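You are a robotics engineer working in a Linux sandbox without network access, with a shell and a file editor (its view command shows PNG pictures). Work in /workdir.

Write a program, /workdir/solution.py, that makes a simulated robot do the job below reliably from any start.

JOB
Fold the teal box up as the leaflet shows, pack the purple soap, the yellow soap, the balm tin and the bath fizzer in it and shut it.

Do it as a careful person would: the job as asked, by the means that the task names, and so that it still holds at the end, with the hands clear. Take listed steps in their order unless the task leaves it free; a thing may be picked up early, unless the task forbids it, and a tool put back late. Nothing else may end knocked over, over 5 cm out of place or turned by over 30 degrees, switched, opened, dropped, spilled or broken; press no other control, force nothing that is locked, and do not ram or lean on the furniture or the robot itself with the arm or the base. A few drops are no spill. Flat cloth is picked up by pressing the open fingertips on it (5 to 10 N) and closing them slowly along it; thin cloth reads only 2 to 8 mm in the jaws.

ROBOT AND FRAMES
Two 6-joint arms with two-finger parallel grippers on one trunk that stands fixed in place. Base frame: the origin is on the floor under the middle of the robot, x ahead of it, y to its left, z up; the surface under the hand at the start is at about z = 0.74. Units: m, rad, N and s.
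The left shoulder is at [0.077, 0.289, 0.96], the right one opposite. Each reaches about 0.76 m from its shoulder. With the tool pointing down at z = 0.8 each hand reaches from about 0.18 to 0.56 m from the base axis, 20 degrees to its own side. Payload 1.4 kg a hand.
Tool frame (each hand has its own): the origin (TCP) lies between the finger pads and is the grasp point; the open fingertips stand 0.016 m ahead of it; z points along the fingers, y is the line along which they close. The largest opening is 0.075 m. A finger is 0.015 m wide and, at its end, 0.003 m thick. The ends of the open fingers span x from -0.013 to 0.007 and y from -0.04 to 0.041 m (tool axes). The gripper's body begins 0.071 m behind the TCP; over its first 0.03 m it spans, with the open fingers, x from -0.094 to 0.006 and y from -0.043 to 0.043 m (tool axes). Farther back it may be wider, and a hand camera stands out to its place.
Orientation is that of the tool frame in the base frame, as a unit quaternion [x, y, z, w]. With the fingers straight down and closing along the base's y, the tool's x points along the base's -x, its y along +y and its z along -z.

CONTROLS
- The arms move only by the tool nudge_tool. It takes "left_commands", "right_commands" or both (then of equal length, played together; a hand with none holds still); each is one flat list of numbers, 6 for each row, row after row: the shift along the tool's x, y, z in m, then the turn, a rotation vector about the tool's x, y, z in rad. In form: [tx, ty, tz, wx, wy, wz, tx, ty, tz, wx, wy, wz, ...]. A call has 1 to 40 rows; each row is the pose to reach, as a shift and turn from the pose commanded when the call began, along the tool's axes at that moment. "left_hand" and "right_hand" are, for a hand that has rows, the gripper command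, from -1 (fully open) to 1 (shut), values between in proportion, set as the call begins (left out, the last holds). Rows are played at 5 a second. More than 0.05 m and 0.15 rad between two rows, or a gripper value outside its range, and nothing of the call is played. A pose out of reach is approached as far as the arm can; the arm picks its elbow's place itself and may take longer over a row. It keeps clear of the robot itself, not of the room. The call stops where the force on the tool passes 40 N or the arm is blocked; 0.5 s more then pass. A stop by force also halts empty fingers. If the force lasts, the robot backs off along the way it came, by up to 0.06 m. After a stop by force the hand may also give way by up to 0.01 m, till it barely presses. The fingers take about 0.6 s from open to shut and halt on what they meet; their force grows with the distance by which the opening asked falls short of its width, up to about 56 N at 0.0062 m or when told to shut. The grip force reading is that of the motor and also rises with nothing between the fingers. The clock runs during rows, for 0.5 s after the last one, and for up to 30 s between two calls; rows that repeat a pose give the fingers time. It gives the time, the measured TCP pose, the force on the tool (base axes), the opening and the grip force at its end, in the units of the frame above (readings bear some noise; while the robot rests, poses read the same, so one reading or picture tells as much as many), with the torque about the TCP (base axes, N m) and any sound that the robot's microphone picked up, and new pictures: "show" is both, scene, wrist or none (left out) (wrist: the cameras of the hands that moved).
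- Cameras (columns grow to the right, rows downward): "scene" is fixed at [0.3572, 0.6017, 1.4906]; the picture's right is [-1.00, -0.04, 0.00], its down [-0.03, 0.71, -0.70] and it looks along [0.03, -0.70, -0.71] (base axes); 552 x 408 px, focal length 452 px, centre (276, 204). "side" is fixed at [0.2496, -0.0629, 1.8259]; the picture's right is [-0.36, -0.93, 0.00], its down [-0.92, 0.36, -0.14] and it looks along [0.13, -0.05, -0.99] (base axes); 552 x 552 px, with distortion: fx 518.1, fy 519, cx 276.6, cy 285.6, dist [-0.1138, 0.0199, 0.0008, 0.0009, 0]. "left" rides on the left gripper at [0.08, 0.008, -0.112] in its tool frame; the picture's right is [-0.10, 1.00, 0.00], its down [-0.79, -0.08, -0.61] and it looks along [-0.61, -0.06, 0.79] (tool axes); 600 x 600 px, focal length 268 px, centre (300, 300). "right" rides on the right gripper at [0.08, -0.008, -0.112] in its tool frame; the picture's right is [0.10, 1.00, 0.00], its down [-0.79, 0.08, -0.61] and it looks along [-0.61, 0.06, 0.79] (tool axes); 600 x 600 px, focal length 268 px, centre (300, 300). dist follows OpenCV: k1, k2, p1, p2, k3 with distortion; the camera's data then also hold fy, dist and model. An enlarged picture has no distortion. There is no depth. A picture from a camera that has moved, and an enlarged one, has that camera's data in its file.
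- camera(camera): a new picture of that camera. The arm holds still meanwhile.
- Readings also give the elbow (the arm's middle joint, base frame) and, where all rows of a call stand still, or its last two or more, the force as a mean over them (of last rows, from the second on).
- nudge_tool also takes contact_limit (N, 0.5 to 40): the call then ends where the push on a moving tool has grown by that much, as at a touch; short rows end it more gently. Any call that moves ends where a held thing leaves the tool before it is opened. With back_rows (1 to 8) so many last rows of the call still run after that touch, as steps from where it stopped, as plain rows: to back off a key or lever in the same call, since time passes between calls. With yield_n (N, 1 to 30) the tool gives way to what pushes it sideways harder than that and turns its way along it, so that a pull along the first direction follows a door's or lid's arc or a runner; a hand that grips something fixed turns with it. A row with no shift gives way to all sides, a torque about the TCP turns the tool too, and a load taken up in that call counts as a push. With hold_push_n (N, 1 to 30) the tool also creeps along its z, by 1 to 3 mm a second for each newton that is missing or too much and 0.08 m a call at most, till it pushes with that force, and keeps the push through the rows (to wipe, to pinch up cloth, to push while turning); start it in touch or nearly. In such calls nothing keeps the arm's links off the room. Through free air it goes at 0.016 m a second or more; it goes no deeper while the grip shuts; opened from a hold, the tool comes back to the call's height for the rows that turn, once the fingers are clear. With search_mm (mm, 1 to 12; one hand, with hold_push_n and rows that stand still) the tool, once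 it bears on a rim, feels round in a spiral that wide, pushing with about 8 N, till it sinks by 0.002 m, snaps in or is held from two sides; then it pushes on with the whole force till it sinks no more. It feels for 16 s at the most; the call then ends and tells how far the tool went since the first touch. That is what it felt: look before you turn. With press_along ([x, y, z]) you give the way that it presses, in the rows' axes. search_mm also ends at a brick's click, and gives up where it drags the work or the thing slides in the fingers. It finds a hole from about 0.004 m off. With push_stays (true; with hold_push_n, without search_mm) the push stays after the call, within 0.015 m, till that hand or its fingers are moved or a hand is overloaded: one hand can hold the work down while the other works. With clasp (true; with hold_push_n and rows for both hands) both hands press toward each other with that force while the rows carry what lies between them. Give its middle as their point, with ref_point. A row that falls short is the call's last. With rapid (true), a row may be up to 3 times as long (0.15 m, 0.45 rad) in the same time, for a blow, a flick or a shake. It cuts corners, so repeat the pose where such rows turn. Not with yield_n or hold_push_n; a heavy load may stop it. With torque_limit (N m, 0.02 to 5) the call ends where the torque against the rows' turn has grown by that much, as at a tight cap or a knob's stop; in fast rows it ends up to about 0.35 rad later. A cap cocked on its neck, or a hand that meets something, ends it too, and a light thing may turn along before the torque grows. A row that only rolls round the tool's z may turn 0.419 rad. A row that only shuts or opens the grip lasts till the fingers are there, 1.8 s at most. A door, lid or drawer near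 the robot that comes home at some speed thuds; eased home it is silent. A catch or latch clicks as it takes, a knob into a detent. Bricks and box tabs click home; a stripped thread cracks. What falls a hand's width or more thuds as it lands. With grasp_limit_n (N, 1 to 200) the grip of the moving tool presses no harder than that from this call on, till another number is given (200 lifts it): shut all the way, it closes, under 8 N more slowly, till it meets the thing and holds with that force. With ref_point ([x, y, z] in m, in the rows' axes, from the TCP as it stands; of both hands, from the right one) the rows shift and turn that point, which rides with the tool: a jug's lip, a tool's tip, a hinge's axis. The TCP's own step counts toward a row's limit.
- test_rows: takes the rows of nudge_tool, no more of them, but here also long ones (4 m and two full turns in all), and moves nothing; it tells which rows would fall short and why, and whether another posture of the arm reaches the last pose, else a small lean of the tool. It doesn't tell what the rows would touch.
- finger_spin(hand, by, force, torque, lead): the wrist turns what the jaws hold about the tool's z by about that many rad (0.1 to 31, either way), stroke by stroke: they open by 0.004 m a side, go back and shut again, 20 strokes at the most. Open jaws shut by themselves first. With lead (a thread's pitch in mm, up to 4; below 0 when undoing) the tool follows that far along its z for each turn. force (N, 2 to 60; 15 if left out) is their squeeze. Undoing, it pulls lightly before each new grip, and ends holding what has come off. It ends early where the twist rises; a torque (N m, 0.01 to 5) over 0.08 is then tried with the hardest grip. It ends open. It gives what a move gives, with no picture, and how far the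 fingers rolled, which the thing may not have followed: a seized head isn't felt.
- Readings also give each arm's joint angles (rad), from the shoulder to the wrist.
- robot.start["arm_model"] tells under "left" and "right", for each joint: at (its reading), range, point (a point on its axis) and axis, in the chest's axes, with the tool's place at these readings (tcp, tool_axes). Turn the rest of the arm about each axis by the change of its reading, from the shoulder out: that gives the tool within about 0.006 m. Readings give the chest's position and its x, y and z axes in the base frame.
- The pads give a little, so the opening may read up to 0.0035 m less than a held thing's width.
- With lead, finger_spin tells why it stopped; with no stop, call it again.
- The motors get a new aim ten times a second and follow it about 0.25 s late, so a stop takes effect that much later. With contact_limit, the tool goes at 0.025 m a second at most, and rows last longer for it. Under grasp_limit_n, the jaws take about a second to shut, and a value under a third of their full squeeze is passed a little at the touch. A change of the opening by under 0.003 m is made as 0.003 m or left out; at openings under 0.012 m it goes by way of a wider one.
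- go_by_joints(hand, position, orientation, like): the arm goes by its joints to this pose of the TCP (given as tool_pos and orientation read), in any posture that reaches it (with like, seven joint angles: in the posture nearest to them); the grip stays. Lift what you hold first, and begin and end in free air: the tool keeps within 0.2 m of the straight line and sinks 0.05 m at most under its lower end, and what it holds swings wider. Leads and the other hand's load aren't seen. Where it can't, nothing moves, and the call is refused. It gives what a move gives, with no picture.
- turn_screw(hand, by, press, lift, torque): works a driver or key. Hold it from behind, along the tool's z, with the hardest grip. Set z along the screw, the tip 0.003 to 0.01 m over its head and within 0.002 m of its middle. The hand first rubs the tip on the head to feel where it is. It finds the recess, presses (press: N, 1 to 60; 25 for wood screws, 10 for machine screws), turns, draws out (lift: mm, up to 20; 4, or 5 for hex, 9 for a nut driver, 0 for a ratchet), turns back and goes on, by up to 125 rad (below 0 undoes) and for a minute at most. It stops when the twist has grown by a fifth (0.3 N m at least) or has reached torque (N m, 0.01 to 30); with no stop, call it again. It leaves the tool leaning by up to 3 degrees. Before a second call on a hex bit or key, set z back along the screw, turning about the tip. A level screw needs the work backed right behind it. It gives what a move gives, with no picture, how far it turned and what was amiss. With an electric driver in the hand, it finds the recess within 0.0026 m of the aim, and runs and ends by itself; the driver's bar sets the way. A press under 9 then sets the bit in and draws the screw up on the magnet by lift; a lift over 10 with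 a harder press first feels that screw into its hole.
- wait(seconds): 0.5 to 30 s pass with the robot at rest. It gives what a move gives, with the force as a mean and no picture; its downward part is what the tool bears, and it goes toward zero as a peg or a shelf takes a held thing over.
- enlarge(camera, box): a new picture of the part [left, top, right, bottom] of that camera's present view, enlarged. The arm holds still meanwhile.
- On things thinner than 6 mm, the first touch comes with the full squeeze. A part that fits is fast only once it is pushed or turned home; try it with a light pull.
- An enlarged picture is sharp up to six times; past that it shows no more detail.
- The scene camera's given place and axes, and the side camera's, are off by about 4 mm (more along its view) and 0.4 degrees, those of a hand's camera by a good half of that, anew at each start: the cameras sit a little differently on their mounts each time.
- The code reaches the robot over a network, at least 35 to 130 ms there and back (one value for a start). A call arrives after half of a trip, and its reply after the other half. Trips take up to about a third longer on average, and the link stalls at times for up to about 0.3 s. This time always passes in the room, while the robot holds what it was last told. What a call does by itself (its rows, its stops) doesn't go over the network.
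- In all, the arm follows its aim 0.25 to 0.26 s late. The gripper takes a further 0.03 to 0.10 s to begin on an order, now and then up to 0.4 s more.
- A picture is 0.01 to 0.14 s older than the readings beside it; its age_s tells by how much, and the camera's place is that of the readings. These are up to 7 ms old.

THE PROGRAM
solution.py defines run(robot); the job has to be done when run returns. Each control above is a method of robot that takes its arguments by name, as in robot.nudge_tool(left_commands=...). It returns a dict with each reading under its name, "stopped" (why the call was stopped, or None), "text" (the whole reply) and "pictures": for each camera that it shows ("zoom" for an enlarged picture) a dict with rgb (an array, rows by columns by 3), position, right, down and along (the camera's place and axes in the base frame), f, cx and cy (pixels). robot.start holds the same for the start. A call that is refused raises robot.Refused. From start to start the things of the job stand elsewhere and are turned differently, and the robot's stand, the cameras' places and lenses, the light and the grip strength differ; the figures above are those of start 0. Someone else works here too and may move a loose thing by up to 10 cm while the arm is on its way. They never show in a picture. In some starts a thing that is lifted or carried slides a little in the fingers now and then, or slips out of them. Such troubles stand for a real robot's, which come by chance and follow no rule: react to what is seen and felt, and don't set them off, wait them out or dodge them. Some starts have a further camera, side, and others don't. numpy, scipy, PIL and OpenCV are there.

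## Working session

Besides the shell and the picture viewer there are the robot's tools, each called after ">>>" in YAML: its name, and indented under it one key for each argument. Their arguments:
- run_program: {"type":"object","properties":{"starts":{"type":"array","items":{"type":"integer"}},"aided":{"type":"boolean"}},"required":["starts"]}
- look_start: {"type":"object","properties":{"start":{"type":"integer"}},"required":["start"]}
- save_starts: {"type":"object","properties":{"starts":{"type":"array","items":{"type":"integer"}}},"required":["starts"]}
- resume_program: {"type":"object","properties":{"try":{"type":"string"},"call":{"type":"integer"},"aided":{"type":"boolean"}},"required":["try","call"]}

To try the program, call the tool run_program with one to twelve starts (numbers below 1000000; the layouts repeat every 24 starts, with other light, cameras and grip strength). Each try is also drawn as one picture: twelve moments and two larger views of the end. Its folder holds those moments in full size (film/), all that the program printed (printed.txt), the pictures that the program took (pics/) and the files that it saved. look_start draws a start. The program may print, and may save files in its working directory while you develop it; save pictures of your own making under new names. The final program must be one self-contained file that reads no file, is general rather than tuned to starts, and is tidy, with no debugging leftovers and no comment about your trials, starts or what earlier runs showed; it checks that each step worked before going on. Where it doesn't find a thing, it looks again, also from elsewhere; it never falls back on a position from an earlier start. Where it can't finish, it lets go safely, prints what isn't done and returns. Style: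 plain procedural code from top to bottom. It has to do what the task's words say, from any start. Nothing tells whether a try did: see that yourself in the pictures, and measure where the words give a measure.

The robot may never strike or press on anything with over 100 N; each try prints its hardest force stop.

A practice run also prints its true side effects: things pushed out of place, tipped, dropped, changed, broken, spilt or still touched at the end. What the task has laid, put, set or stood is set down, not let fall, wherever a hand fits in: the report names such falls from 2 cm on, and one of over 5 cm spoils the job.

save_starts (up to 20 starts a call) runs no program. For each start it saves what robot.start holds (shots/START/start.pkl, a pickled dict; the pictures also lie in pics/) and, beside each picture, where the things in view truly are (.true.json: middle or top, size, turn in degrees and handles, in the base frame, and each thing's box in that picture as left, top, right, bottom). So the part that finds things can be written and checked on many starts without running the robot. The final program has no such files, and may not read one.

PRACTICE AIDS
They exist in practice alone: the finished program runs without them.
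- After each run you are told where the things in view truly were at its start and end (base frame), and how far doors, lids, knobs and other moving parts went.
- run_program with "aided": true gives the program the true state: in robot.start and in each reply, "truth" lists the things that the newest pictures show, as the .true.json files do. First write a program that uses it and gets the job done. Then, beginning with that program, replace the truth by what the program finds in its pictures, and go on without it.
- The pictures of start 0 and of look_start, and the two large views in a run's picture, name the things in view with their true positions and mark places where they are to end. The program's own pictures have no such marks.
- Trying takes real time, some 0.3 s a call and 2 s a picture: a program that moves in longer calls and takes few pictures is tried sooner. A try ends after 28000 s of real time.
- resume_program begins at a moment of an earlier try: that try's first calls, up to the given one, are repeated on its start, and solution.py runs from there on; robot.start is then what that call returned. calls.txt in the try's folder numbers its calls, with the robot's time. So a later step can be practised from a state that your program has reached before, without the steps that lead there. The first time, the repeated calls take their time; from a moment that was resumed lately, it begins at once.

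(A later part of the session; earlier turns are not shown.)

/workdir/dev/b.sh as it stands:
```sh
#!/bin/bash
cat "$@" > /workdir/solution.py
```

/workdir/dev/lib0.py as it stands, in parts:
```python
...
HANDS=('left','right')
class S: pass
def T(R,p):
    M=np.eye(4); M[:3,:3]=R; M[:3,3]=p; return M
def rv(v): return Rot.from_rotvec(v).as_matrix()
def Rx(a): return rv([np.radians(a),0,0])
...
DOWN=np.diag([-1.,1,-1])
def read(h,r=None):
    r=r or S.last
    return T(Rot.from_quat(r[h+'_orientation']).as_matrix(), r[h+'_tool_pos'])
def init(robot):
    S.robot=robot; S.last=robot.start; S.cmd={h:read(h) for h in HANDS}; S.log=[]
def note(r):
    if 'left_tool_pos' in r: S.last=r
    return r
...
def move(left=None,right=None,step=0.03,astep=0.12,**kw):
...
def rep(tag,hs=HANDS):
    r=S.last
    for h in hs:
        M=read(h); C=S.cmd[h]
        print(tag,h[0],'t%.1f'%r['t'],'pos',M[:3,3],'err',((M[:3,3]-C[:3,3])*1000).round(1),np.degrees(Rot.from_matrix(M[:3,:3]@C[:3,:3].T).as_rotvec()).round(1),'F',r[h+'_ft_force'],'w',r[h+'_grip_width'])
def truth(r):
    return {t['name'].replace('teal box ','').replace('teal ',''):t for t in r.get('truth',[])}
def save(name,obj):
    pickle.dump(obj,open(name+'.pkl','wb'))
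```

View /tmp/ortho.png

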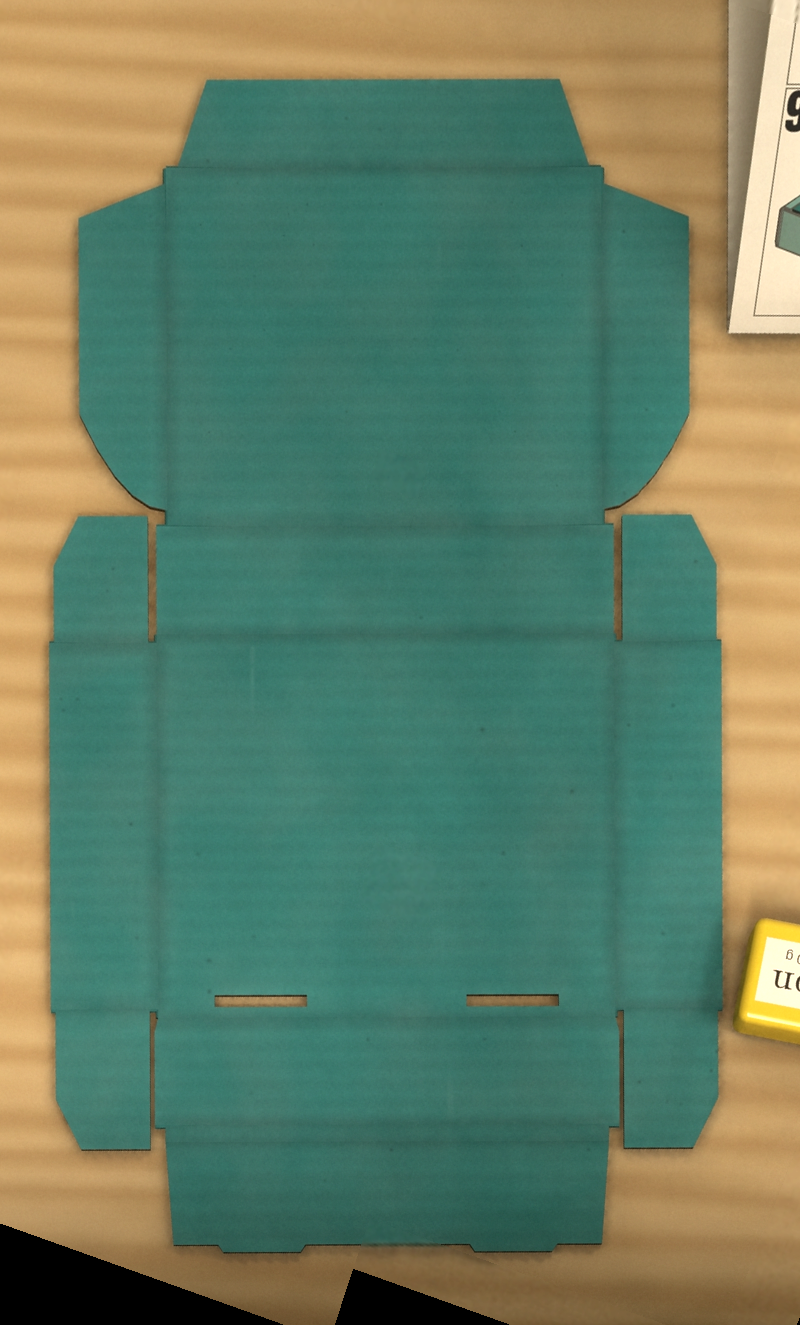

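View /workdir/runs/003_start8/pics/010_right.png

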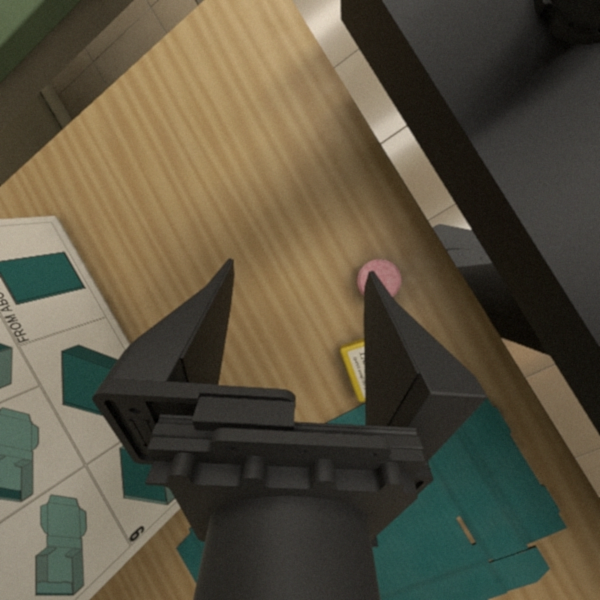

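```bash
cd /workdir; cat > /tmp/a.py <<'E'
import pickle,numpy as np
from scipy.spatial.transform import Rotation as Rot
np.set_printoptions(precision=4,suppress=True,linewidth=200)
for s in (0,4,8):
  d=pickle.load(open(f'shots/{s}/start.pkl','rb'))
  for h in ('left','right'):
    m=d['arm_model'][h]
    at=np.array(m['at']);P=np.array(m['point']);A=np.array(m['axis']);tcp=np.array(m['tcp']);R=np.array(m['tool_axes']).T
    tgt=np.array([0,0,0,np.pi/2,np.pi/2,np.pi/2,0])
    for i in range(7):
        if i==2: continue
        Q=Rot.from_rotvec(A[i]/np.linalg.norm(A[i])*(tgt[i]-at[i])).as_matrix(); c=P[i].copy()
        P[i+1:]=(P[i+1:]-c)@Q.T+c; A[i+1:]=A[i+1:]@Q.T; tcp=Q@(tcp-c)+c; R=Q@R
    print(s,h); print(np.c_[P,A]); print(tcp,R.ravel())
    p=d['pictures'][h]; Rt=Rot.from_quat(d[h+'_orientation']).as_matrix()
    print('cam',Rt.T@(p['position']-np.array(d[h+'_tool_pos'])),Rt.T@p['right'],Rt.T@p['down'],Rt.T@p['along'],p['f'],p['rgb'].shape,p.get('dist'))
E
python3 /tmp/a.py
```

```text
0 left
[[ 0.06    0.3    -0.0409  0.      0.     -1.    ]
 [ 0.08    0.3    -0.     -0.      1.      0.    ]
 [ 0.08    0.3    -0.      0.      0.      0.    ]
 [ 0.0801  0.3     0.264  -0.      1.     -0.    ]
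 [ 0.325   0.2999  0.324  -0.      1.     -0.    ]
 [ 0.3645  0.3     0.25    1.     -0.     -0.0002]
 [ 0.325   0.3     0.2147  0.0001  0.0001  1.    ]]
[0.281  0.3    0.0837] [-1.     -0.     -0.0001 -0.      1.     -0.0001  0.0001 -0.0001 -1.    ]
cam [ 0.0791  0.0066 -0.1127] [-0.0988  0.9952 -0.0005] [-0.7863 -0.0783 -0.613 ] [-0.61   -0.0602  0.7902] 268.4 (600, 600, 3) None
0 right
[[ 0.06   -0.3    -0.0409  0.      0.      1.    ]
 [ 0.08   -0.3    -0.      0.      1.      0.    ]
 [ 0.08   -0.3    -0.      0.      0.      0.    ]
 [ 0.08   -0.3     0.264   0.      1.      0.    ]
 [ 0.325  -0.3     0.324   0.      1.      0.    ]
 [ 0.3645 -0.3     0.25   -1.      0.      0.    ]
 [ 0.325  -0.3     0.2147 -0.     -0.     -1.    ]]
[ 0.281  -0.3     0.0837] [-1.      0.0002 -0.      0.0002  1.     -0.     -0.     -0.     -1.    ]
cam [ 0.0801 -0.0078 -0.1118] [0.0968 0.9953 0.0015] [-0.7871  0.0774 -0.6118] [-0.6091  0.0581  0.7911] 268.4 (600, 600, 3) None
4 left
[[ 0.06    0.3    -0.0409  0.      0.     -1.    ]
 [ 0.08    0.3    -0.     -0.0001  1.      0.    ]
 [ 0.08    0.3    -0.      0.      0.      0.    ]
 [ 0.08    0.3     0.264  -0.0001  1.     -0.    ]
 [ 0.325   0.3     0.324  -0.0001  1.     -0.    ]
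 [ 0.3645  0.3     0.25    1.     -0.      0.0001]
 [ 0.3251  0.3     0.2147 -0.0001 -0.      1.    ]]
[0.2811 0.3001 0.0836] [-1.      0.      0.0001  0.      1.      0.     -0.      0.     -1.    ]
cam [ 0.079   0.0064 -0.113 ] [-0.0945  0.9955  0.0011] [-0.7869 -0.074  -0.6125] [-0.6098 -0.0588  0.7904] 268.4 (600, 600, 3) None
4 right
[[ 0.06   -0.3    -0.0409  0.      0.      1.    ]
 [ 0.0801 -0.3    -0.      0.      1.      0.    ]
 [ 0.0801 -0.3    -0.      0.      0.      0.    ]
 [ 0.08   -0.3     0.264   0.      1.     -0.    ]
 [ 0.325  -0.3     0.324   0.      1.     -0.    ]
 [ 0.3644 -0.3     0.25   -1.     -0.0001 -0.0001]
 [ 0.325  -0.3     0.2147  0.0001  0.0001 -1.    ]]
[ 0.281  -0.3     0.0837] [-1.      0.0001  0.0001  0.      1.      0.0001 -0.0001  0.0001 -1.    ]
cam [ 0.0802 -0.0078 -0.1116] [0.0983 0.9952 0.0017] [-0.7865  0.0786 -0.6126] [-0.6098  0.0589  0.7903] 268.4 (600, 600, 3) None
8 left
[[ 0.06    0.3    -0.0409  0.      0.     -1.    ]
 [ 0.08    0.2999  0.     -0.      1.      0.    ]
 [ 0.08    0.2999  0.      0.      0.      0.    ]
 [ 0.08    0.3     0.264  -0.      1.     -0.    ]
 [ 0.325   0.3     0.324  -0.      1.     -0.    ]
 [ 0.3645  0.3     0.2501  1.      0.      0.    ]
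 [ 0.325   0.3     0.2148 -0.      0.      1.    ]]
[0.281  0.3    0.0837] [-1.     -0.0001  0.     -0.0001  1.     -0.     -0.     -0.     -1.    ]
cam [ 0.079   0.0069 -0.1129] [-0.0959  0.9954 -0.0003] [-0.7866 -0.076  -0.6127] [-0.6099 -0.0586  0.7903] 268.4 (600, 600, 3) None
8 right
[[ 0.06   -0.3    -0.0409  0.      0.      1.    ]
 [ 0.0801 -0.3     0.     -0.      1.      0.    ]
 [ 0.0801 -0.3     0.      0.      0.      0.    ]
 [ 0.08   -0.3     0.264  -0.      1.      0.    ]
 [ 0.325  -0.3     0.3239 -0.      1.     -0.    ]
 [ 0.3645 -0.3     0.25   -1.     -0.      0.0001]
 [ 0.325  -0.3     0.2146  0.     -0.     -1.    ]]
[ 0.281  -0.3     0.0836] [-1.      0.0001  0.      0.0001  1.     -0.      0.0001 -0.0001 -1.    ]
cam [ 0.0801 -0.0077 -0.1118] [ 0.0986  0.9951 -0.0006] [-0.786   0.0776 -0.6134] [-0.6103  0.061   0.7898] 268.4 (600, 600, 3) None
```

```bash
cd /workdir; cat >> dev/lib0.py <<'E'
SIDE={'left':1,'right':-1}
QLO=np.array([-2.583,-1.536,0.035,-1.536,0.035,-2.059]); QHI=np.array([3.019,2.059,3.054,1.536,3.107,2.059])
def ik(h,M):
    s=SIDE[h]; R=M[:3,:3]
    w5=M[:3,3]-R@[0.044,0,0.1663]-[0.06,0.3*s,0.96]
    yaw=np.arctan2(w5[1],w5[0]); A=rv([0,0,yaw]); L=A.T@R; d=L[:,2]
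    phi=np.arctan2(d[0],d[2])%(2*np.pi); lat=np.arcsin(np.clip(d[1],-1,1))
    u=np.hypot(w5[0],w5[1])-0.02-0.074*np.sin(phi); w=w5[2]-0.074*np.cos(phi)
    r=np.hypot(u,w); a,b=0.264,0.25224
    c=(r*r-a*a-b*b)/(2*a*b); over=max(0,r-a-b)
    e=np.arccos(np.clip(c,-1,1)); q2=np.arctan2(u,w)-np.arctan2(b*np.sin(e),a+b*np.cos(e)); q3=e+0.24017
    B=rv([0,phi,0])@rv([-lat,0,0]); x=B.T@L[:,0]; roll=np.arctan2(x[1],x[0])
    return np.array([-s*yaw,q2,q3,phi-q2-q3,np.pi/2+s*lat,-s*roll]),r
def margin(h,M):
    q,r=ik(h,M)
    return min(np.degrees(np.min(np.minimum(q-QLO,QHI-q))),(0.5162-r)*500)
def frame(z,x):
    z=np.array(z,float); z/=np.linalg.norm(z); x=np.array(x,float); x=x-z*(x@z); x/=np.linalg.norm(x)
    return np.c_[x,np.cross(z,x),z]
E
cat > /tmp/a.py <<'E'
exec(open('dev/lib0.py').read())
o=pickle.load(open('runs/003_start8/e1.pkl','rb'))
for k in 'ab':
    for h in HANDS: print(ik(h,read(h,o[k])),o[k][h+'_joint angles'])
for x in ([0,0,1],[0,1,0],[0,-1,0]):
    print(ik('left',T(frame([1,0,0],x),[0.52,0.2,1.15])))
E
python3 /tmp/a.py
cat > dev/e2.py <<'E'
def run(robot):
    init(robot)
    out={}
    r=move(left=T(DOWN,[0.25,0.42,0.98]),right=T(DOWN,[0.25,-0.42,0.98]))
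    p=robot.start['pictures']['side']
    def px(X):
        d=np.array(X)-p['position']; z=d@p['along']; return p['cx']+p['f']*(d@p['right'])/z, p['cy']+p['f']*(d@p['down'])/z
    out['z']=[]
    z=np.array([1,-0.6,0]); z/=np.linalg.norm(z)
    P=np.array([0.5,0.05,1.05])
    move(left=T(frame(z+[0,0,-1],[0,0,-1]),[0.45,0.2,1.0]))
    for x,g in (([0,0,-1],-1),([0,0,-1],1),([0.6,1,0],1),([-0.6,-1,0],1)):
        r=move(left=T(frame(z,x),P),left_hand=g); rep('x',['left']); print(r['text'][-400:])
        r=robot.wait(seconds=1)
        u,v=px(P-0.09*z); a=robot.enlarge(camera='side',box=[int(u-95),int(v-95),int(u+95),int(v+95)])
        u,v=px(P-0.03*z); b=robot.enlarge(camera='side',box=[int(u-46),int(v-46),int(u+46),int(v+46)])
        out['z'].append((r,a,b))
    save('e2',out)
E
dev/b.sh dev/lib0.py dev/e2.py
```

```text
(array([-0.4651, -0.0297,  1.8718,  1.3076,  1.5771, -0.4651]), np.float64(0.3538753572092734)) [-0.464, -0.03, 0.0, 1.873, 1.307, 1.578, -0.464]
(array([-0.4644, -0.0327,  1.8637,  1.3079,  1.5806, -0.4644]), np.float64(0.35539376269434625)) [-0.464, -0.033, 0.0, 1.866, 1.306, 1.581, -0.464]
(array([0.2582, 0.1417, 1.8745, 1.1326, 1.5668, 0.2562]), np.float64(0.353361049194966)) [0.258, 0.141, 0.0, 1.874, 1.133, 1.566, 0.257]
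(array([ 0.5334,  0.5341,  1.6095,  1.5202,  1.9492, -0.2106]), np.float64(0.3999578342942783)) [0.534, 0.534, 0.0, 1.609, 1.52, 1.95, -0.209]
(array([ 0.3282, -0.0255,  2.3229, -0.7266,  1.899 ,  3.1416]), np.float64(0.2609277447304407))
(array([ 0.4559, -0.0306,  2.1388, -0.5374,  2.0267, -1.5708]), np.float64(0.300726656887145))
(array([ 0.1884, -0.1404,  2.2383, -0.5272,  1.7592,  1.5708]), np.float64(0.27950198458926423))
```

>>> run_program:
  starts: [8]

```text
start 8: the program ran to its end; ended at 26 s after 18 calls; force stops 0; side effects: none; picture: runs/004_start8/film.png
truly, at the start (base frame, m): teal box middle [0.383, 0.05, 0.741], turned -90.0 degrees; purple soap middle [0.28, 0.381, 0.751], turned 131.0 degrees; teal box inside top [0.385, 0.05, 0.743], turned -90.0 degrees; yellow soap middle [0.314, -0.124, 0.751], turned 79.0 degrees; balm tin middle [0.337, 0.262, 0.75], turned 87.0 degrees; bath fizzer middle [0.252, -0.205, 0.752], turned 98.0 degrees; teal box right front ear middle [0.283, -0.063, 0.741], turned to -0.0 degrees (shut 90.0, open 0.0); teal box right side middle [0.383, -0.063, 0.741], turned to 0.0 degrees (shut 90.0, open 0.0); teal box left front ear middle [0.283, 0.163, 0.741], turned to -0.0 degrees (shut 90.0, open 0.0); teal box left side middle [0.383, 0.163, 0.741], turned to 0.0 degrees (shut 90.0, open 0.0); teal box front wall middle [0.285, 0.05, 0.741], turned to -0.0 degrees (shut 90.0, open 0.0); teal box wall top middle [0.26, 0.05, 0.741], turned to -0.0 degrees (shut 90.0, open 0.0); teal box inner wall middle [0.236, 0.05, 0.741], turned to 0.0 degrees (shut 90.0, open 0.0); teal box right back ear middle [0.481, -0.063, 0.741], turned to 0.0 degrees (shut 90.0, open 0.0); teal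 box left back ear middle [0.481, 0.163, 0.741], turned to 0.0 degrees (shut 90.0, open 0.0); teal box back wall middle [0.482, 0.05, 0.741], turned to -0.0 degrees (shut 90.0, open 0.0)
truly, at the end (base frame, m): teal box middle [0.383, 0.05, 0.741], turned -90.0 degrees; purple soap middle [0.28, 0.381, 0.751], turned 131.0 degrees; teal box inside top [0.385, 0.05, 0.743], turned -90.0 degrees; yellow soap middle [0.314, -0.124, 0.751], turned 79.0 degrees; balm tin middle [0.337, 0.262, 0.75], turned 87.0 degrees; bath fizzer middle [0.252, -0.205, 0.752], turned 98.0 degrees; teal box back wall middle [0.482, 0.05, 0.741], turned to -0.0 degrees (shut 90.0, open 0.0); teal box lid middle [0.575, 0.05, 0.741], turned to 0.0 degrees (shut 90.0, open 0.0); teal box left back ear middle [0.481, 0.163, 0.741], turned to 0.0 degrees (shut 90.0, open 0.0); teal box right back ear middle [0.481, -0.063, 0.741], turned to 0.0 degrees (shut 90.0, open 0.0); teal box left lid wing middle [0.577, 0.153, 0.741], turned to 0.0 degrees (shut 90.0, open 0.0); teal box right lid wing middle [0.577, -0.053, 0.741], turned to 0.0 degrees (shut 90.0, open 0.0); teal box lid flap middle [0.663, 0.05, 0.741], turned to 0.0 degrees (shut 90.0, open 0.0); teal box left side middle [0.383, 0.163, 0.741], turned to 0.0 degrees (shut 90.0, open 0.0); teal box right side middle [0.383, -0.063, 0.741], turned to 0.0 degrees (shut 90.0, open 0.0); teal box front wall middle [0.285, 0.05, 0.741], turned to -0.0 degrees (shut 90.0, open 0.0)
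truly, parts that move: teal box right front ear turns from 90 (shut) to 0 (open) degrees: -0 at the start, -0 to -0 on the way, -0 at the end; teal box right side turns from 90 (shut) to 0 (open) degrees: 0 at the start, 0 to 0 on the way, 0 at the end; teal box left front ear turns from 90 (shut) to 0 (open) degrees: -0 at the start, -0 to -0 on the way, -0 at the end; teal box left side turns from 90 (shut) to 0 (open) degrees: 0 at the start, 0 to 0 on the way, 0 at the end; teal box front wall turns from 90 (shut) to 0 (open) degrees: -0 at the start, -0 to -0 on the way, -0 at the end; teal box wall top turns from 90 (shut) to 0 (open) degrees: -0 at the start, -0 to -0 on the way, -0 at the end; teal box inner wall turns from 90 (shut) to 0 (open) degrees: 0 at the start, 0 to 0 on the way, 0 at the end; teal box right back ear turns from 90 (shut) to 0 (open) degrees: 0 at the start, 0 to 0 on the way, 0 at the end
x l t7.8 pos [0.5014 0.0529 1.055 ] err [1.4 2.9 5. ] [ 0.3 -0.3  0.2] F [-1.5, 2.2, 2.0] w 0.075
.005, 0.0]
right_ft_force: [-2.8, 1.4, -2.6]
right_moment: [-0.08, -0.03, -0.05]
right_grip_width: 0.075
right_finger_force: 0.1
right_joint angles: [-0.464, -0.037, 0.0, 1.866, 1.307, 1.58, -0.464]
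right_elbow: [0.069, -0.305, 1.2242]
left joints allow a turn about the tool's z of: [1.92, -1.92]
chest position: [-0.0002, 0.0, 0.9599]
chest axes: [[1.0, 0.0, 0.0], [0.0, 1.0, 0.0], [0.0, 0.0, 1.0]]
x l t11.1 pos [0.5019 0.0522 1.055 ] err [1.9 2.2 5. ] [ 0.  -0.6  0.1] F [1.1, 0.5, 1.6] w 0.0
-2.6]
right_mean force: [-2.95, 2.63, -2.56]
right_moment: [-0.08, -0.02, -0.06]
right_grip_width: 0.075
right_finger_force: 0.0
right_joint angles: [-0.464, -0.037, 0.0, 1.866, 1.307, 1.58, -0.464]
right_elbow: [0.069, -0.305, 1.2242]
left joints allow a turn about the tool's z of: [1.92, -1.92]
chest position: [-0.0002, 0.0, 0.9599]
chest axes: [[1.0, 0.0, 0.0], [0.0, 1.0, 0.0], [0.0, 0.0, 1.0]]
x l t16.5 pos [0.5009 0.0519 1.0551] err [0.9 1.9 5.1] [-0.8 -0.1  0. ] F [1.3, -0.1, 3.1] w 0.0
005, 0.0]
right_ft_force: [-3.2, 2.7, -3.4]
right_moment: [-0.1, -0.03, -0.04]
right_grip_width: 0.075
right_finger_force: 0.1
right_joint angles: [-0.464, -0.037, 0.0, 1.866, 1.307, 1.58, -0.464]
right_elbow: [0.069, -0.305, 1.2242]
left joints allow a turn about the tool's z of: [0.349, -3.491]
chest position: [-0.0002, 0.0, 0.9599]
chest axes: [[1.0, 0.0, 0.0], [0.0, 1.0, 0.0], [0.0, 0.0, 1.0]]
x l t24.4 pos [0.5    0.0489 1.0553] err [ 0.  -1.1  5.3] [ 0.3 -0.7  0.3] F [-0.1, -0.5, 3.2] w 0.0
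005, 0.0]
right_ft_force: [-3.0, 2.5, -2.6]
right_moment: [-0.1, -0.04, -0.05]
right_grip_width: 0.075
right_finger_force: 0.1
right_joint angles: [-0.464, -0.037, 0.0, 1.866, 1.307, 1.58, -0.464]
right_elbow: [0.069, -0.305, 1.2242]
left joints allow a turn about the tool's z of: [3.491, -0.349]
chest position: [-0.0002, 0.0, 0.9599]
chest axes: [[1.0, 0.0, 0.0], [0.0, 1.0, 0.0], [0.0, 0.0, 1.0]]
```

```bash
cd /workdir; cat > dev/sheet.py <<'E'
import sys,cv2,numpy as np
# sheet.py out cols size gain files...
out,cols,size,gain=sys.argv[1],int(sys.argv[2]),int(sys.argv[3]),float(sys.argv[4]); fs=sys.argv[5:]
ims=[]
for f in fs:
    im=cv2.imread(f); h,w=im.shape[:2]; im=cv2.resize(im,(size,int(size*h/w)),interpolation=cv2.INTER_AREA)
    im=(255*(im/255.)**(1/gain)).astype(np.uint8)
    cv2.putText(im,f.split('/')[-1][:-4],(4,14),0,0.5,(0,255,255),1); ims.append(im)
H=max(i.shape[0] for i in ims); rows=(len(ims)+cols-1)//cols
W=np.zeros((rows*H,cols*size,3),np.uint8)
for i,im in enumerate(ims): W[i//cols*H:i//cols*H+im.shape[0],i%cols*size:(i%cols+1)*size]=im
cv2.imwrite(out,W)
E
python3 dev/sheet.py /tmp/s.png 3 552 1.7 runs/004_start8/pics/00{1,3,5,2,4,6}_zoom.png
```

```text
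[ WARN:0@0.009] global loadsave.cpp:275 findDecoder imread_('runs/004_start8/pics/001_zoom.png'): can't open/read file: check file path/integrity
Traceback (most recent call last):
  File "/workdir/dev/sheet.py", line 6, in <module>
    im=cv2.imread(f); h,w=im.shape[:2]; im=cv2.resize(im,(size,int(size*h/w)),interpolation=cv2.INTER_AREA)
                          ^^^^^^^^
AttributeError: 'NoneType' object has no attribute 'shape'
```

View /tmp/s.png

```text
The path /tmp/s.png does not exist. Please provide a valid path.
```

```bash
cd /workdir; ls runs/004_start8/pics/*zoom.png; F=(runs/004_start8/pics/*zoom.png); python3 dev/sheet.py /tmp/s.png 3 552 1.7 ${F[0]} ${F[2]} ${F[4]} ${F[1]} ${F[3]} ${F[5]}
```

```text
runs/004_start8/pics/006_zoom.png
runs/004_start8/pics/007_zoom.png
runs/004_start8/pics/011_zoom.png
runs/004_start8/pics/012_zoom.png
runs/004_start8/pics/016_zoom.png
runs/004_start8/pics/017_zoom.png
runs/004_start8/pics/021_zoom.png
runs/004_start8/pics/022_zoom.png
```

View /tmp/s.png

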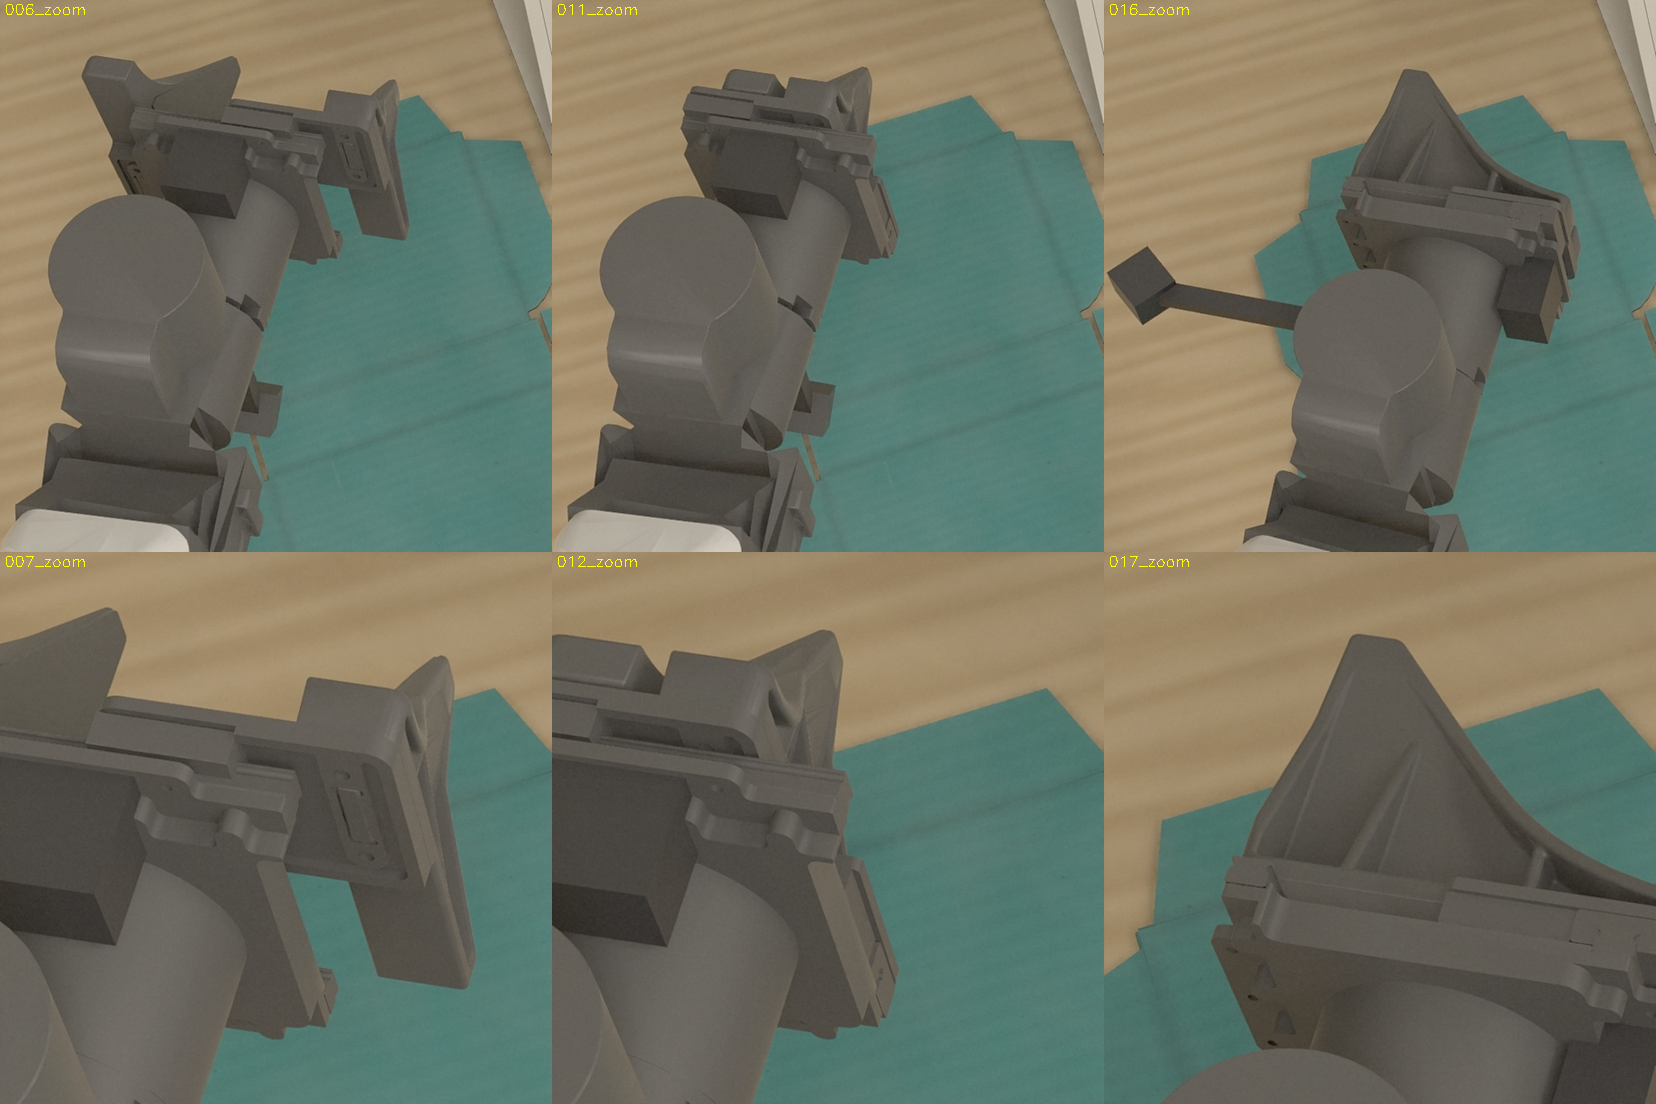

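```bash
cd /workdir; cat >> dev/lib0.py <<'E'
TIP=np.array([-0.003,0,0.016])
def tip(R,p,off=TIP): return T(R,np.array(p,float)-R@off)
def tipof(M,off=TIP): return M[:3,3]+M[:3,:3]@off
def px(p,X):
    d=np.array(X)-p['position']; z=d@p['along']; return p['cx']+p['f']*(d@p['right'])/z, p['cy']+p['f']*(d@p['down'])/z
def zoom(cam,X,half):
    p=S.robot.start['pictures'][cam]; u,v=px(p,X); H,W=p['rgb'].shape[:2]; hh=half*H/W
    return S.robot.enlarge(camera=cam,box=[int(max(0,u-half)),int(max(0,v-hh)),int(min(W,u+half)),int(min(H,v+hh))])
def angs(r,tag=''):
    t=truth(r)
    print(tag,{k:v['now'] for k,v in t.items() if 'now' in v and abs(v['now'])>0.4},[t['box'][k] for k in('centre','yaw','tilt')] if 'box' in t else '')
E
cat > dev/e3.py <<'E'
def run(robot):
    init(robot)
    out={}
    r=move(left=T(DOWN,[0.25,0.42,0.98]),right=T(DOWN,[0.25,-0.42,0.98]))
    p=robot.start['pictures']['side']
    out['z']=[]
    P=np.array([0.5,0.05,1.05]); ray=P-p['position']; ray/=np.linalg.norm(ray)
    z=np.array([1,-0.6,0]); z=z-ray*(z@ray); z/=np.linalg.norm(z)
    move(left=T(frame(z+[0,0,-1],[0,0,-1]),[0.45,0.2,1.0]))
    for x,g in ((ray,-1),(np.cross(z,ray),1)):
        r=move(left=T(frame(z,x),P),left_hand=g)
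        b=zoom('side',P-0.04*z-0.03*x,60); c=zoom('side',P,30)
        out['z'].append((r,b,c))
    save('e3',out)
    move(left=T(frame(z,ray),P))
    RL=Rx(-35)@DOWN
    move(left=tip(RL,[0.383,0.20,0.80]),right=tip(Rx(20)@DOWN,[0.383,0.02,0.80]),left_hand=1,right_hand=1); rep('pre')
    r=move(right=tip(Rx(20)@DOWN,[0.383,0.02,0.72]),step=0.004,contact_limit=5); rep('r touch',['right']); print(r['text'][-500:])
    r=robot.nudge_tool(right_commands=[0]*6*5,hold_push_n=10,push_stays=True); note(r); rep('r push',['right']); print(r['text'][-500:])
    r=move(left=tip(RL,[0.383,0.20,0.72]),step=0.004,contact_limit=4,show='both'); rep('l touch'); angs(r)
    zoom('scene',[0.383,0.18,0.75],50)
    z0=tipof(read('left'))[2]
    r=move(left=tip(RL,[0.383,0.172,z0-0.002]),step=0.003,show='both'); rep('l edge'); angs(r)
    zoom('scene',[0.383,0.18,0.75],50)
    for a in (15,30,60,90):
        r=move(left=tip(RL,[0.383,0.141+0.031*np.cos(np.radians(a)),z0+0.036*np.sin(np.radians(a))]),step=0.003,show='both'); rep('l %d'%a,['left']); angs(r)
    r=move(left=tip(RL,[0.383,0.22,0.79]),show='both'); rep('away',['left']); angs(r)
E
dev/b.sh dev/lib0.py dev/e3.py; python3 -c "
exec(open('dev/lib0.py').read())
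print(Rx(-35)@DOWN, margin('left',tip(Rx(-35)@DOWN,[0.383,0.20,0.74])), margin('right',tip(Rx(20)@DOWN,[0.383,0.02,0.74])))"
```

```text
[[-1.      0.      0.    ]
 [ 0.      0.8192 -0.5736]
 [ 0.     -0.5736 -0.8192]] 52.997799491012444 52.392178966129606
```

>>> run_program:
  starts: [8]
  aided: true

```text
start 8: the program ran to its end; ended at 41 s after 21 calls; force stops 0; side effects: none; picture: runs/005_start8/film.png
truly, at the start (base frame, m): teal box middle [0.383, 0.05, 0.741], turned -90.0 degrees; purple soap middle [0.28, 0.381, 0.751], turned 131.0 degrees; teal box inside top [0.385, 0.05, 0.743], turned -90.0 degrees; yellow soap middle [0.314, -0.124, 0.751], turned 79.0 degrees; balm tin middle [0.337, 0.262, 0.75], turned 87.0 degrees; bath fizzer middle [0.252, -0.205, 0.752], turned 98.0 degrees; teal box right front ear middle [0.283, -0.063, 0.741], turned to -0.0 degrees (shut 90.0, open 0.0); teal box right side middle [0.383, -0.063, 0.741], turned to 0.0 degrees (shut 90.0, open 0.0); teal box left front ear middle [0.283, 0.163, 0.741], turned to -0.0 degrees (shut 90.0, open 0.0); teal box left side middle [0.383, 0.163, 0.741], turned to 0.0 degrees (shut 90.0, open 0.0); teal box front wall middle [0.285, 0.05, 0.741], turned to -0.0 degrees (shut 90.0, open 0.0); teal box wall top middle [0.26, 0.05, 0.741], turned to -0.0 degrees (shut 90.0, open 0.0); teal box inner wall middle [0.236, 0.05, 0.741], turned to 0.0 degrees (shut 90.0, open 0.0); teal box right back ear middle [0.481, -0.063, 0.741], turned to 0.0 degrees (shut 90.0, open 0.0); teal box left back ear middle [0.481, 0.163, 0.741], turned to 0.0 degrees (shut 90.0, open 0.0); teal box back wall middle [0.482, 0.05, 0.741], turned to -0.0 degrees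 (shut 90.0, open 0.0)
truly, at the end (base frame, m): teal box middle [0.383, 0.05, 0.741], turned -90.0 degrees; purple soap middle [0.28, 0.381, 0.751], turned 131.0 degrees; teal box inside top [0.385, 0.05, 0.743], turned -90.0 degrees; yellow soap middle [0.314, -0.124, 0.751], turned 79.0 degrees; balm tin middle [0.337, 0.262, 0.75], turned 87.0 degrees; bath fizzer middle [0.252, -0.205, 0.752], turned 98.0 degrees; teal box right side middle [0.383, -0.063, 0.741], turned to 0.0 degrees (shut 90.0, open 0.0); teal box right front ear middle [0.283, -0.063, 0.741], turned to -0.0 degrees (shut 90.0, open 0.0); teal box left side middle [0.383, 0.163, 0.741], turned to 0.0 degrees (shut 90.0, open 0.0); teal box left back ear middle [0.481, 0.163, 0.741], turned to 0.0 degrees (shut 90.0, open 0.0); teal box left front ear middle [0.283, 0.163, 0.741], turned to -0.0 degrees (shut 90.0, open 0.0); teal box right back ear middle [0.481, -0.063, 0.741], turned to 0.0 degrees (shut 90.0, open 0.0); teal box front wall middle [0.285, 0.05, 0.741], turned to -0.0 degrees (shut 90.0, open 0.0); teal box wall top middle [0.26, 0.05, 0.741], turned to -0.0 degrees (shut 90.0, open 0.0); teal box inner wall middle [0.236, 0.05, 0.741], turned to 0.0 degrees (shut 90.0, open 0.0); teal box back wall middle [0.482, 0.05, 0.741], turned to -0.0 degrees (shut 90.0, open 0.0)
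truly, parts that move: teal box right front ear turns from 90 (shut) to 0 (open) degrees: -0 at the start, -0 to -0 on the way, -0 at the end; teal box right side turns from 90 (shut) to 0 (open) degrees: 0 at the start, 0 to 0 on the way, 0 at the end; teal box left front ear turns from 90 (shut) to 0 (open) degrees: -0 at the start, -0 to -0 on the way, -0 at the end; teal box left side turns from 90 (shut) to 0 (open) degrees: 0 at the start, 0 to 0 on the way, 0 at the end; teal box front wall turns from 90 (shut) to 0 (open) degrees: -0 at the start, -0 to -0 on the way, -0 at the end; teal box wall top turns from 90 (shut) to 0 (open) degrees: -0 at the start, -0 to -0 on the way, -0 at the end; teal box inner wall turns from 90 (shut) to 0 (open) degrees: 0 at the start, 0 to 0 on the way, 0 at the end; teal box right back ear turns from 90 (shut) to 0 (open) degrees: 0 at the start, 0 to 0 on the way, 0 at the end
 0.0
.261, 0.2839, 1.1519]
right_tool_pos: [0.3469, -0.1128, 0.7853]
right_orientation: [-0.001, 0.992, 0.123, 0.006]
right_ft_force: [-0.3, 1.1, 1.4]
right_moment: [-0.1, 0.07, -0.06]
right_grip_width: 0.0
right_finger_force: 44.6
right_joint angles: [0.419, 0.557, 0.0, 1.958, 0.513, 1.351, 0.429]
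right_elbow: [0.2061, -0.235, 1.1841]
right joints allow a turn about the tool's z of: [1.571, -2.618]
chest position: [-0.0002, 0.0, 0.9599]
chest axes: [[1.0, 0.0, 0.0], [0.0, 1.0, 0.0], [0.0, 0.0, 1.0]]
r push r t23.5 pos [ 0.3477 -0.1102  0.7657] err [ -32.3 -124.7   30.7] [-5.7 -0.9  0.2] F [1.3, -0.3, 2.4] w 0.0
ht_orientation: [-0.003, 0.992, 0.124, 0.007]
right_ft_force: [1.3, -0.3, 2.4]
right_mean force: [0.04, -0.27, 3.15]
right_still pressing with: 10
right_moment: [-0.06, 0.04, 0.03]
right_grip_width: 0.0
right_finger_force: 44.5
right_joint angles: [0.426, 0.613, 0.0, 1.967, 0.447, 1.351, 0.433]
right_elbow: [0.2161, -0.229, 1.176]
right joints allow a turn about the tool's z of: [1.571, -2.618]
chest position: [-0.0002, 0.0, 0.9599]
chest axes: [[1.0, 0.0, 0.0], [0.0, 1.0, 0.0], [0.0, 0.0, 1.0]]
STOPPED stopped in row 4 (left hand): the force on the tool changed by as much as was asked; the commanded pose now lies on the row's line, as far along as the tool got
l touch l t24.9 pos [0.32   0.1175 0.9232] err [0. 0. 0.] [0. 0. 0.] F [-1.8, -1.9, 0.3] w 0.0
l touch r t24.9 pos [ 0.3479 -0.1083  0.757 ] err [ -32.1 -122.8   22. ] [-5.6 -0.9  0.2] F [-0.2, -1.6, 4.3] w 0.0
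 {} [[0.383, 0.05, 0.741], -90.0, 0]
l edge l t31.8 pos [0.3807 0.1824 0.9283] err [ 0.7  1.2 -3.9] [-0.5  1.1 -0.6] F [-1.7, -0.1, -1.9] w 0.0
l edge r t31.8 pos [ 0.3478 -0.1082  0.7568] err [ -32.2 -122.7   21.8] [-5.6 -0.9  0.2] F [-2.0, -3.3, 7.1] w 0.0
 {} [[0.383, 0.05, 0.741], -90.0, 0]
l 15 l t33.4 pos [0.3797 0.1816 0.9358] err [-0.3  1.5 -7.7] [-0.5  1.5 -0.5] F [0.3, 0.2, -2.7] w 0.0
 {} [[0.383, 0.05, 0.741], -90.0, 0]
l 30 l t34.8 pos [0.3811 0.1782 0.9448] err [ 1.1  1.2 -7.4] [-0.5  1.4 -0.4] F [4.6, 1.5, -1.2] w 0.0
 {} [[0.383, 0.05, 0.741], -90.0, 0]
l 60 l t36.7 pos [0.3814 0.1672 0.9579] err [ 1.4  1.5 -7.4] [-0.5  1.5 -0.5] F [-0.9, 0.7, -1.5] w 0.0
 {} [[0.383, 0.05, 0.741], -90.0, 0]
l 90 l t38.6 pos [0.3802 0.1517 0.9634] err [ 0.2  1.5 -6.8] [-0.4  2.  -0.5] F [-0.5, 0.2, -1.4] w 0.0
 {} [[0.383, 0.05, 0.741], -90.0, 0]
away l t40.6 pos [0.3829 0.2263 0.8083] err [ 2.9 -2.9  5.2] [-0.2  0.1 -0.1] F [-0.2, -1.3, 2.6] w 0.0
 {} [[0.383, 0.05, 0.741], -90.0, 0]
```

```bash
cd /workdir; head -5 runs/005_start8/printed.txt | cut -c1-300; cat > /tmp/a.py <<'E'
exec(open('dev/lib0.py').read())
import cv2
o=pickle.load(open('runs/005_start8/e3.pkl','rb'))
ims=[]
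for k,(r,b,c) in enumerate(o['z']):
    M=read('left',r); res=0.00025
    zs=np.arange(0.03,-0.12,-res); ts=np.arange(-0.11,0.07,res) if k else np.arange(-0.09,0.09,res)
    Z,U=np.meshgrid(zs,ts,indexing='ij')
    L=np.stack([U*k,U*(1-k),Z],-1); P=L@M[:3,:3].T+M[:3,3]
    p=b['pictures']['zoom']; u,v=px(p,P)
    im=cv2.remap(p['rgb'],(u-.5).astype('f4'),(v-.5).astype('f4'),cv2.INTER_LINEAR)
    im=(255*(im/255.)**(1/1.6)).astype(np.uint8)
    for t in range(0,720,40): im[::4,t]=(255,0,0)
    for t in range(0,600,40): im[t,::4]=(255,0,0)
    ims.append(im[:600,:720,::-1])
cv2.imwrite('/tmp/s.png',np.hstack(ims))
E
python3 /tmp/a.py
```

```text
pre l t17.1 pos [0.3229 0.121  0.9234] err [-57.1 -88.2 110.3] [-47.8   7.5  -9.7] F [-4.7, -4.3, -0.3] w 0.0
pre r t17.1 pos [ 0.3397 -0.1108  0.862 ] err [ -40.3 -125.3   47. ] [-6.3 -0.   0.2] F [-5.9, -2.9, -0.7] w 0.0
r touch r t21.8 pos [ 0.3469 -0.1128  0.7853] err [ -33.1 -127.3   50.3] [-5.9 -0.7 -0. ] F [-0.3, 1.1, 1.4] w 0.0
.261, 0.2839, 1.1519]
right_tool_pos: [0.3469, -0.1128, 0.7853]
```

View /tmp/s.png

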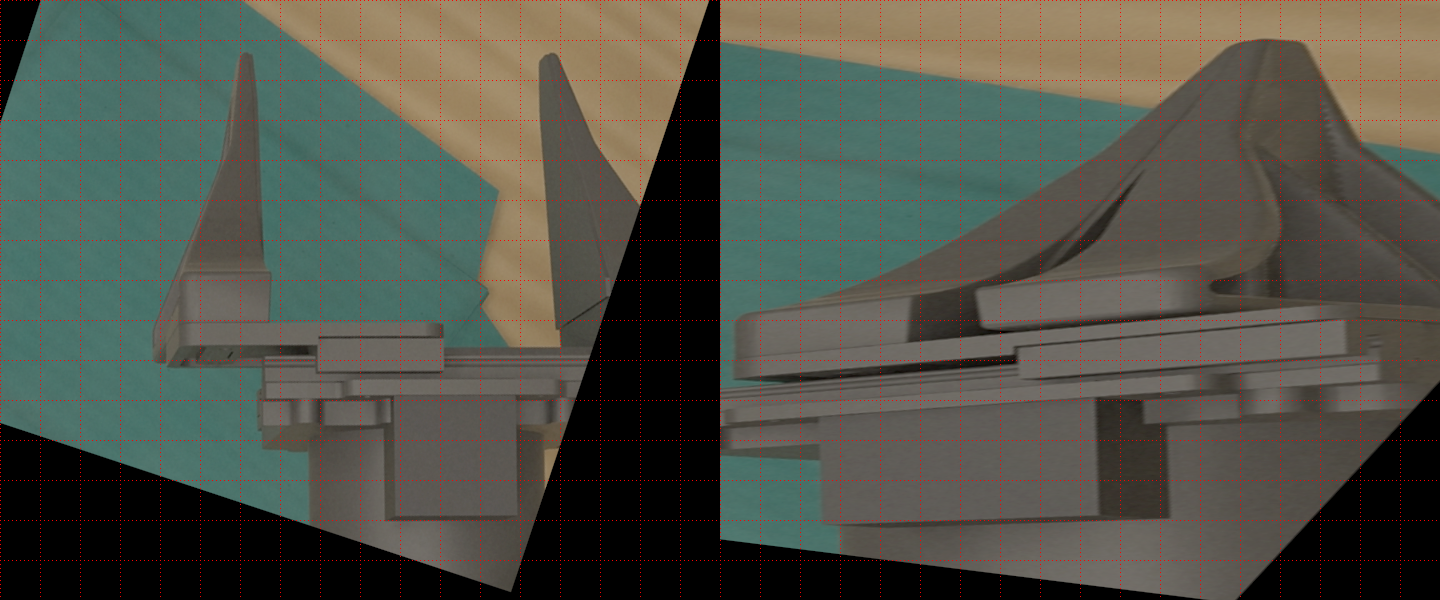

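```bash
cd /workdir; cat > /tmp/a.py <<'E'
exec(open('dev/lib0.py').read())
import cv2
o=pickle.load(open('runs/004_start8/e2.pkl','rb'))
ims=[]
for k,(r,b,c) in enumerate(o['z'][2:]):
    M=read('left',r); res=0.00025
    zs=np.arange(0.03,-0.12,-res); ts=np.arange(-0.11,0.07,res)
    Z,U=np.meshgrid(zs,ts,indexing='ij')
    L=np.stack([U,U*0,Z],-1); P=L@M[:3,:3].T+M[:3,3]
    p=b['pictures']['zoom']; u,v=px(p,P)
    im=cv2.remap(p['rgb'],(u-.5).astype('f4'),(v-.5).astype('f4'),cv2.INTER_LINEAR)
    im=(255*(im/255.)**(1/1.6)).astype(np.uint8)
    for t in range(0,720,40): im[::4,t]=(255,0,0)
    for t in range(0,600,40): im[t,::4]=(255,0,0)
    ims.append(im[:480,:720,::-1])
cv2.imwrite('/tmp/s.png',np.hstack(ims))
o=pickle.load(open('runs/005_start8/e3.pkl','rb'))
print(o['z'][1][0]['text'][-700:])
E
python3 /tmp/a.py
```

```text
.325, 0.0, 2.447, -1.524, 1.379, -0.656]
left_elbow: [0.1531, 0.252, 1.2101]
left hand out of reach, approached as far as the arm can: row 5 (row 5: joint 4 at its end (1 is at the shoulder); short by 0.002 m and 0.122 rad)
right_tool_pos: [0.251, -0.4193, 0.9788]
right_orientation: [0.0, 1.0, -0.004, -0.001]
right_ft_force: [-2.6, 2.1, -3.7]
right_moment: [-0.06, -0.02, -0.03]
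right_grip_width: 0.075
right_finger_force: 0.1
right_joint angles: [-0.464, -0.035, 0.0, 1.866, 1.307, 1.58, -0.464]
right_elbow: [0.069, -0.305, 1.2242]
left joints allow a turn about the tool's z of: [0.0, -1.571]
chest position: [-0.0002, 0.0, 0.9599]
chest axes: [[1.0, 0.0, 0.0], [0.0, 1.0, 0.0], [0.0, 0.0, 1.0]]
```

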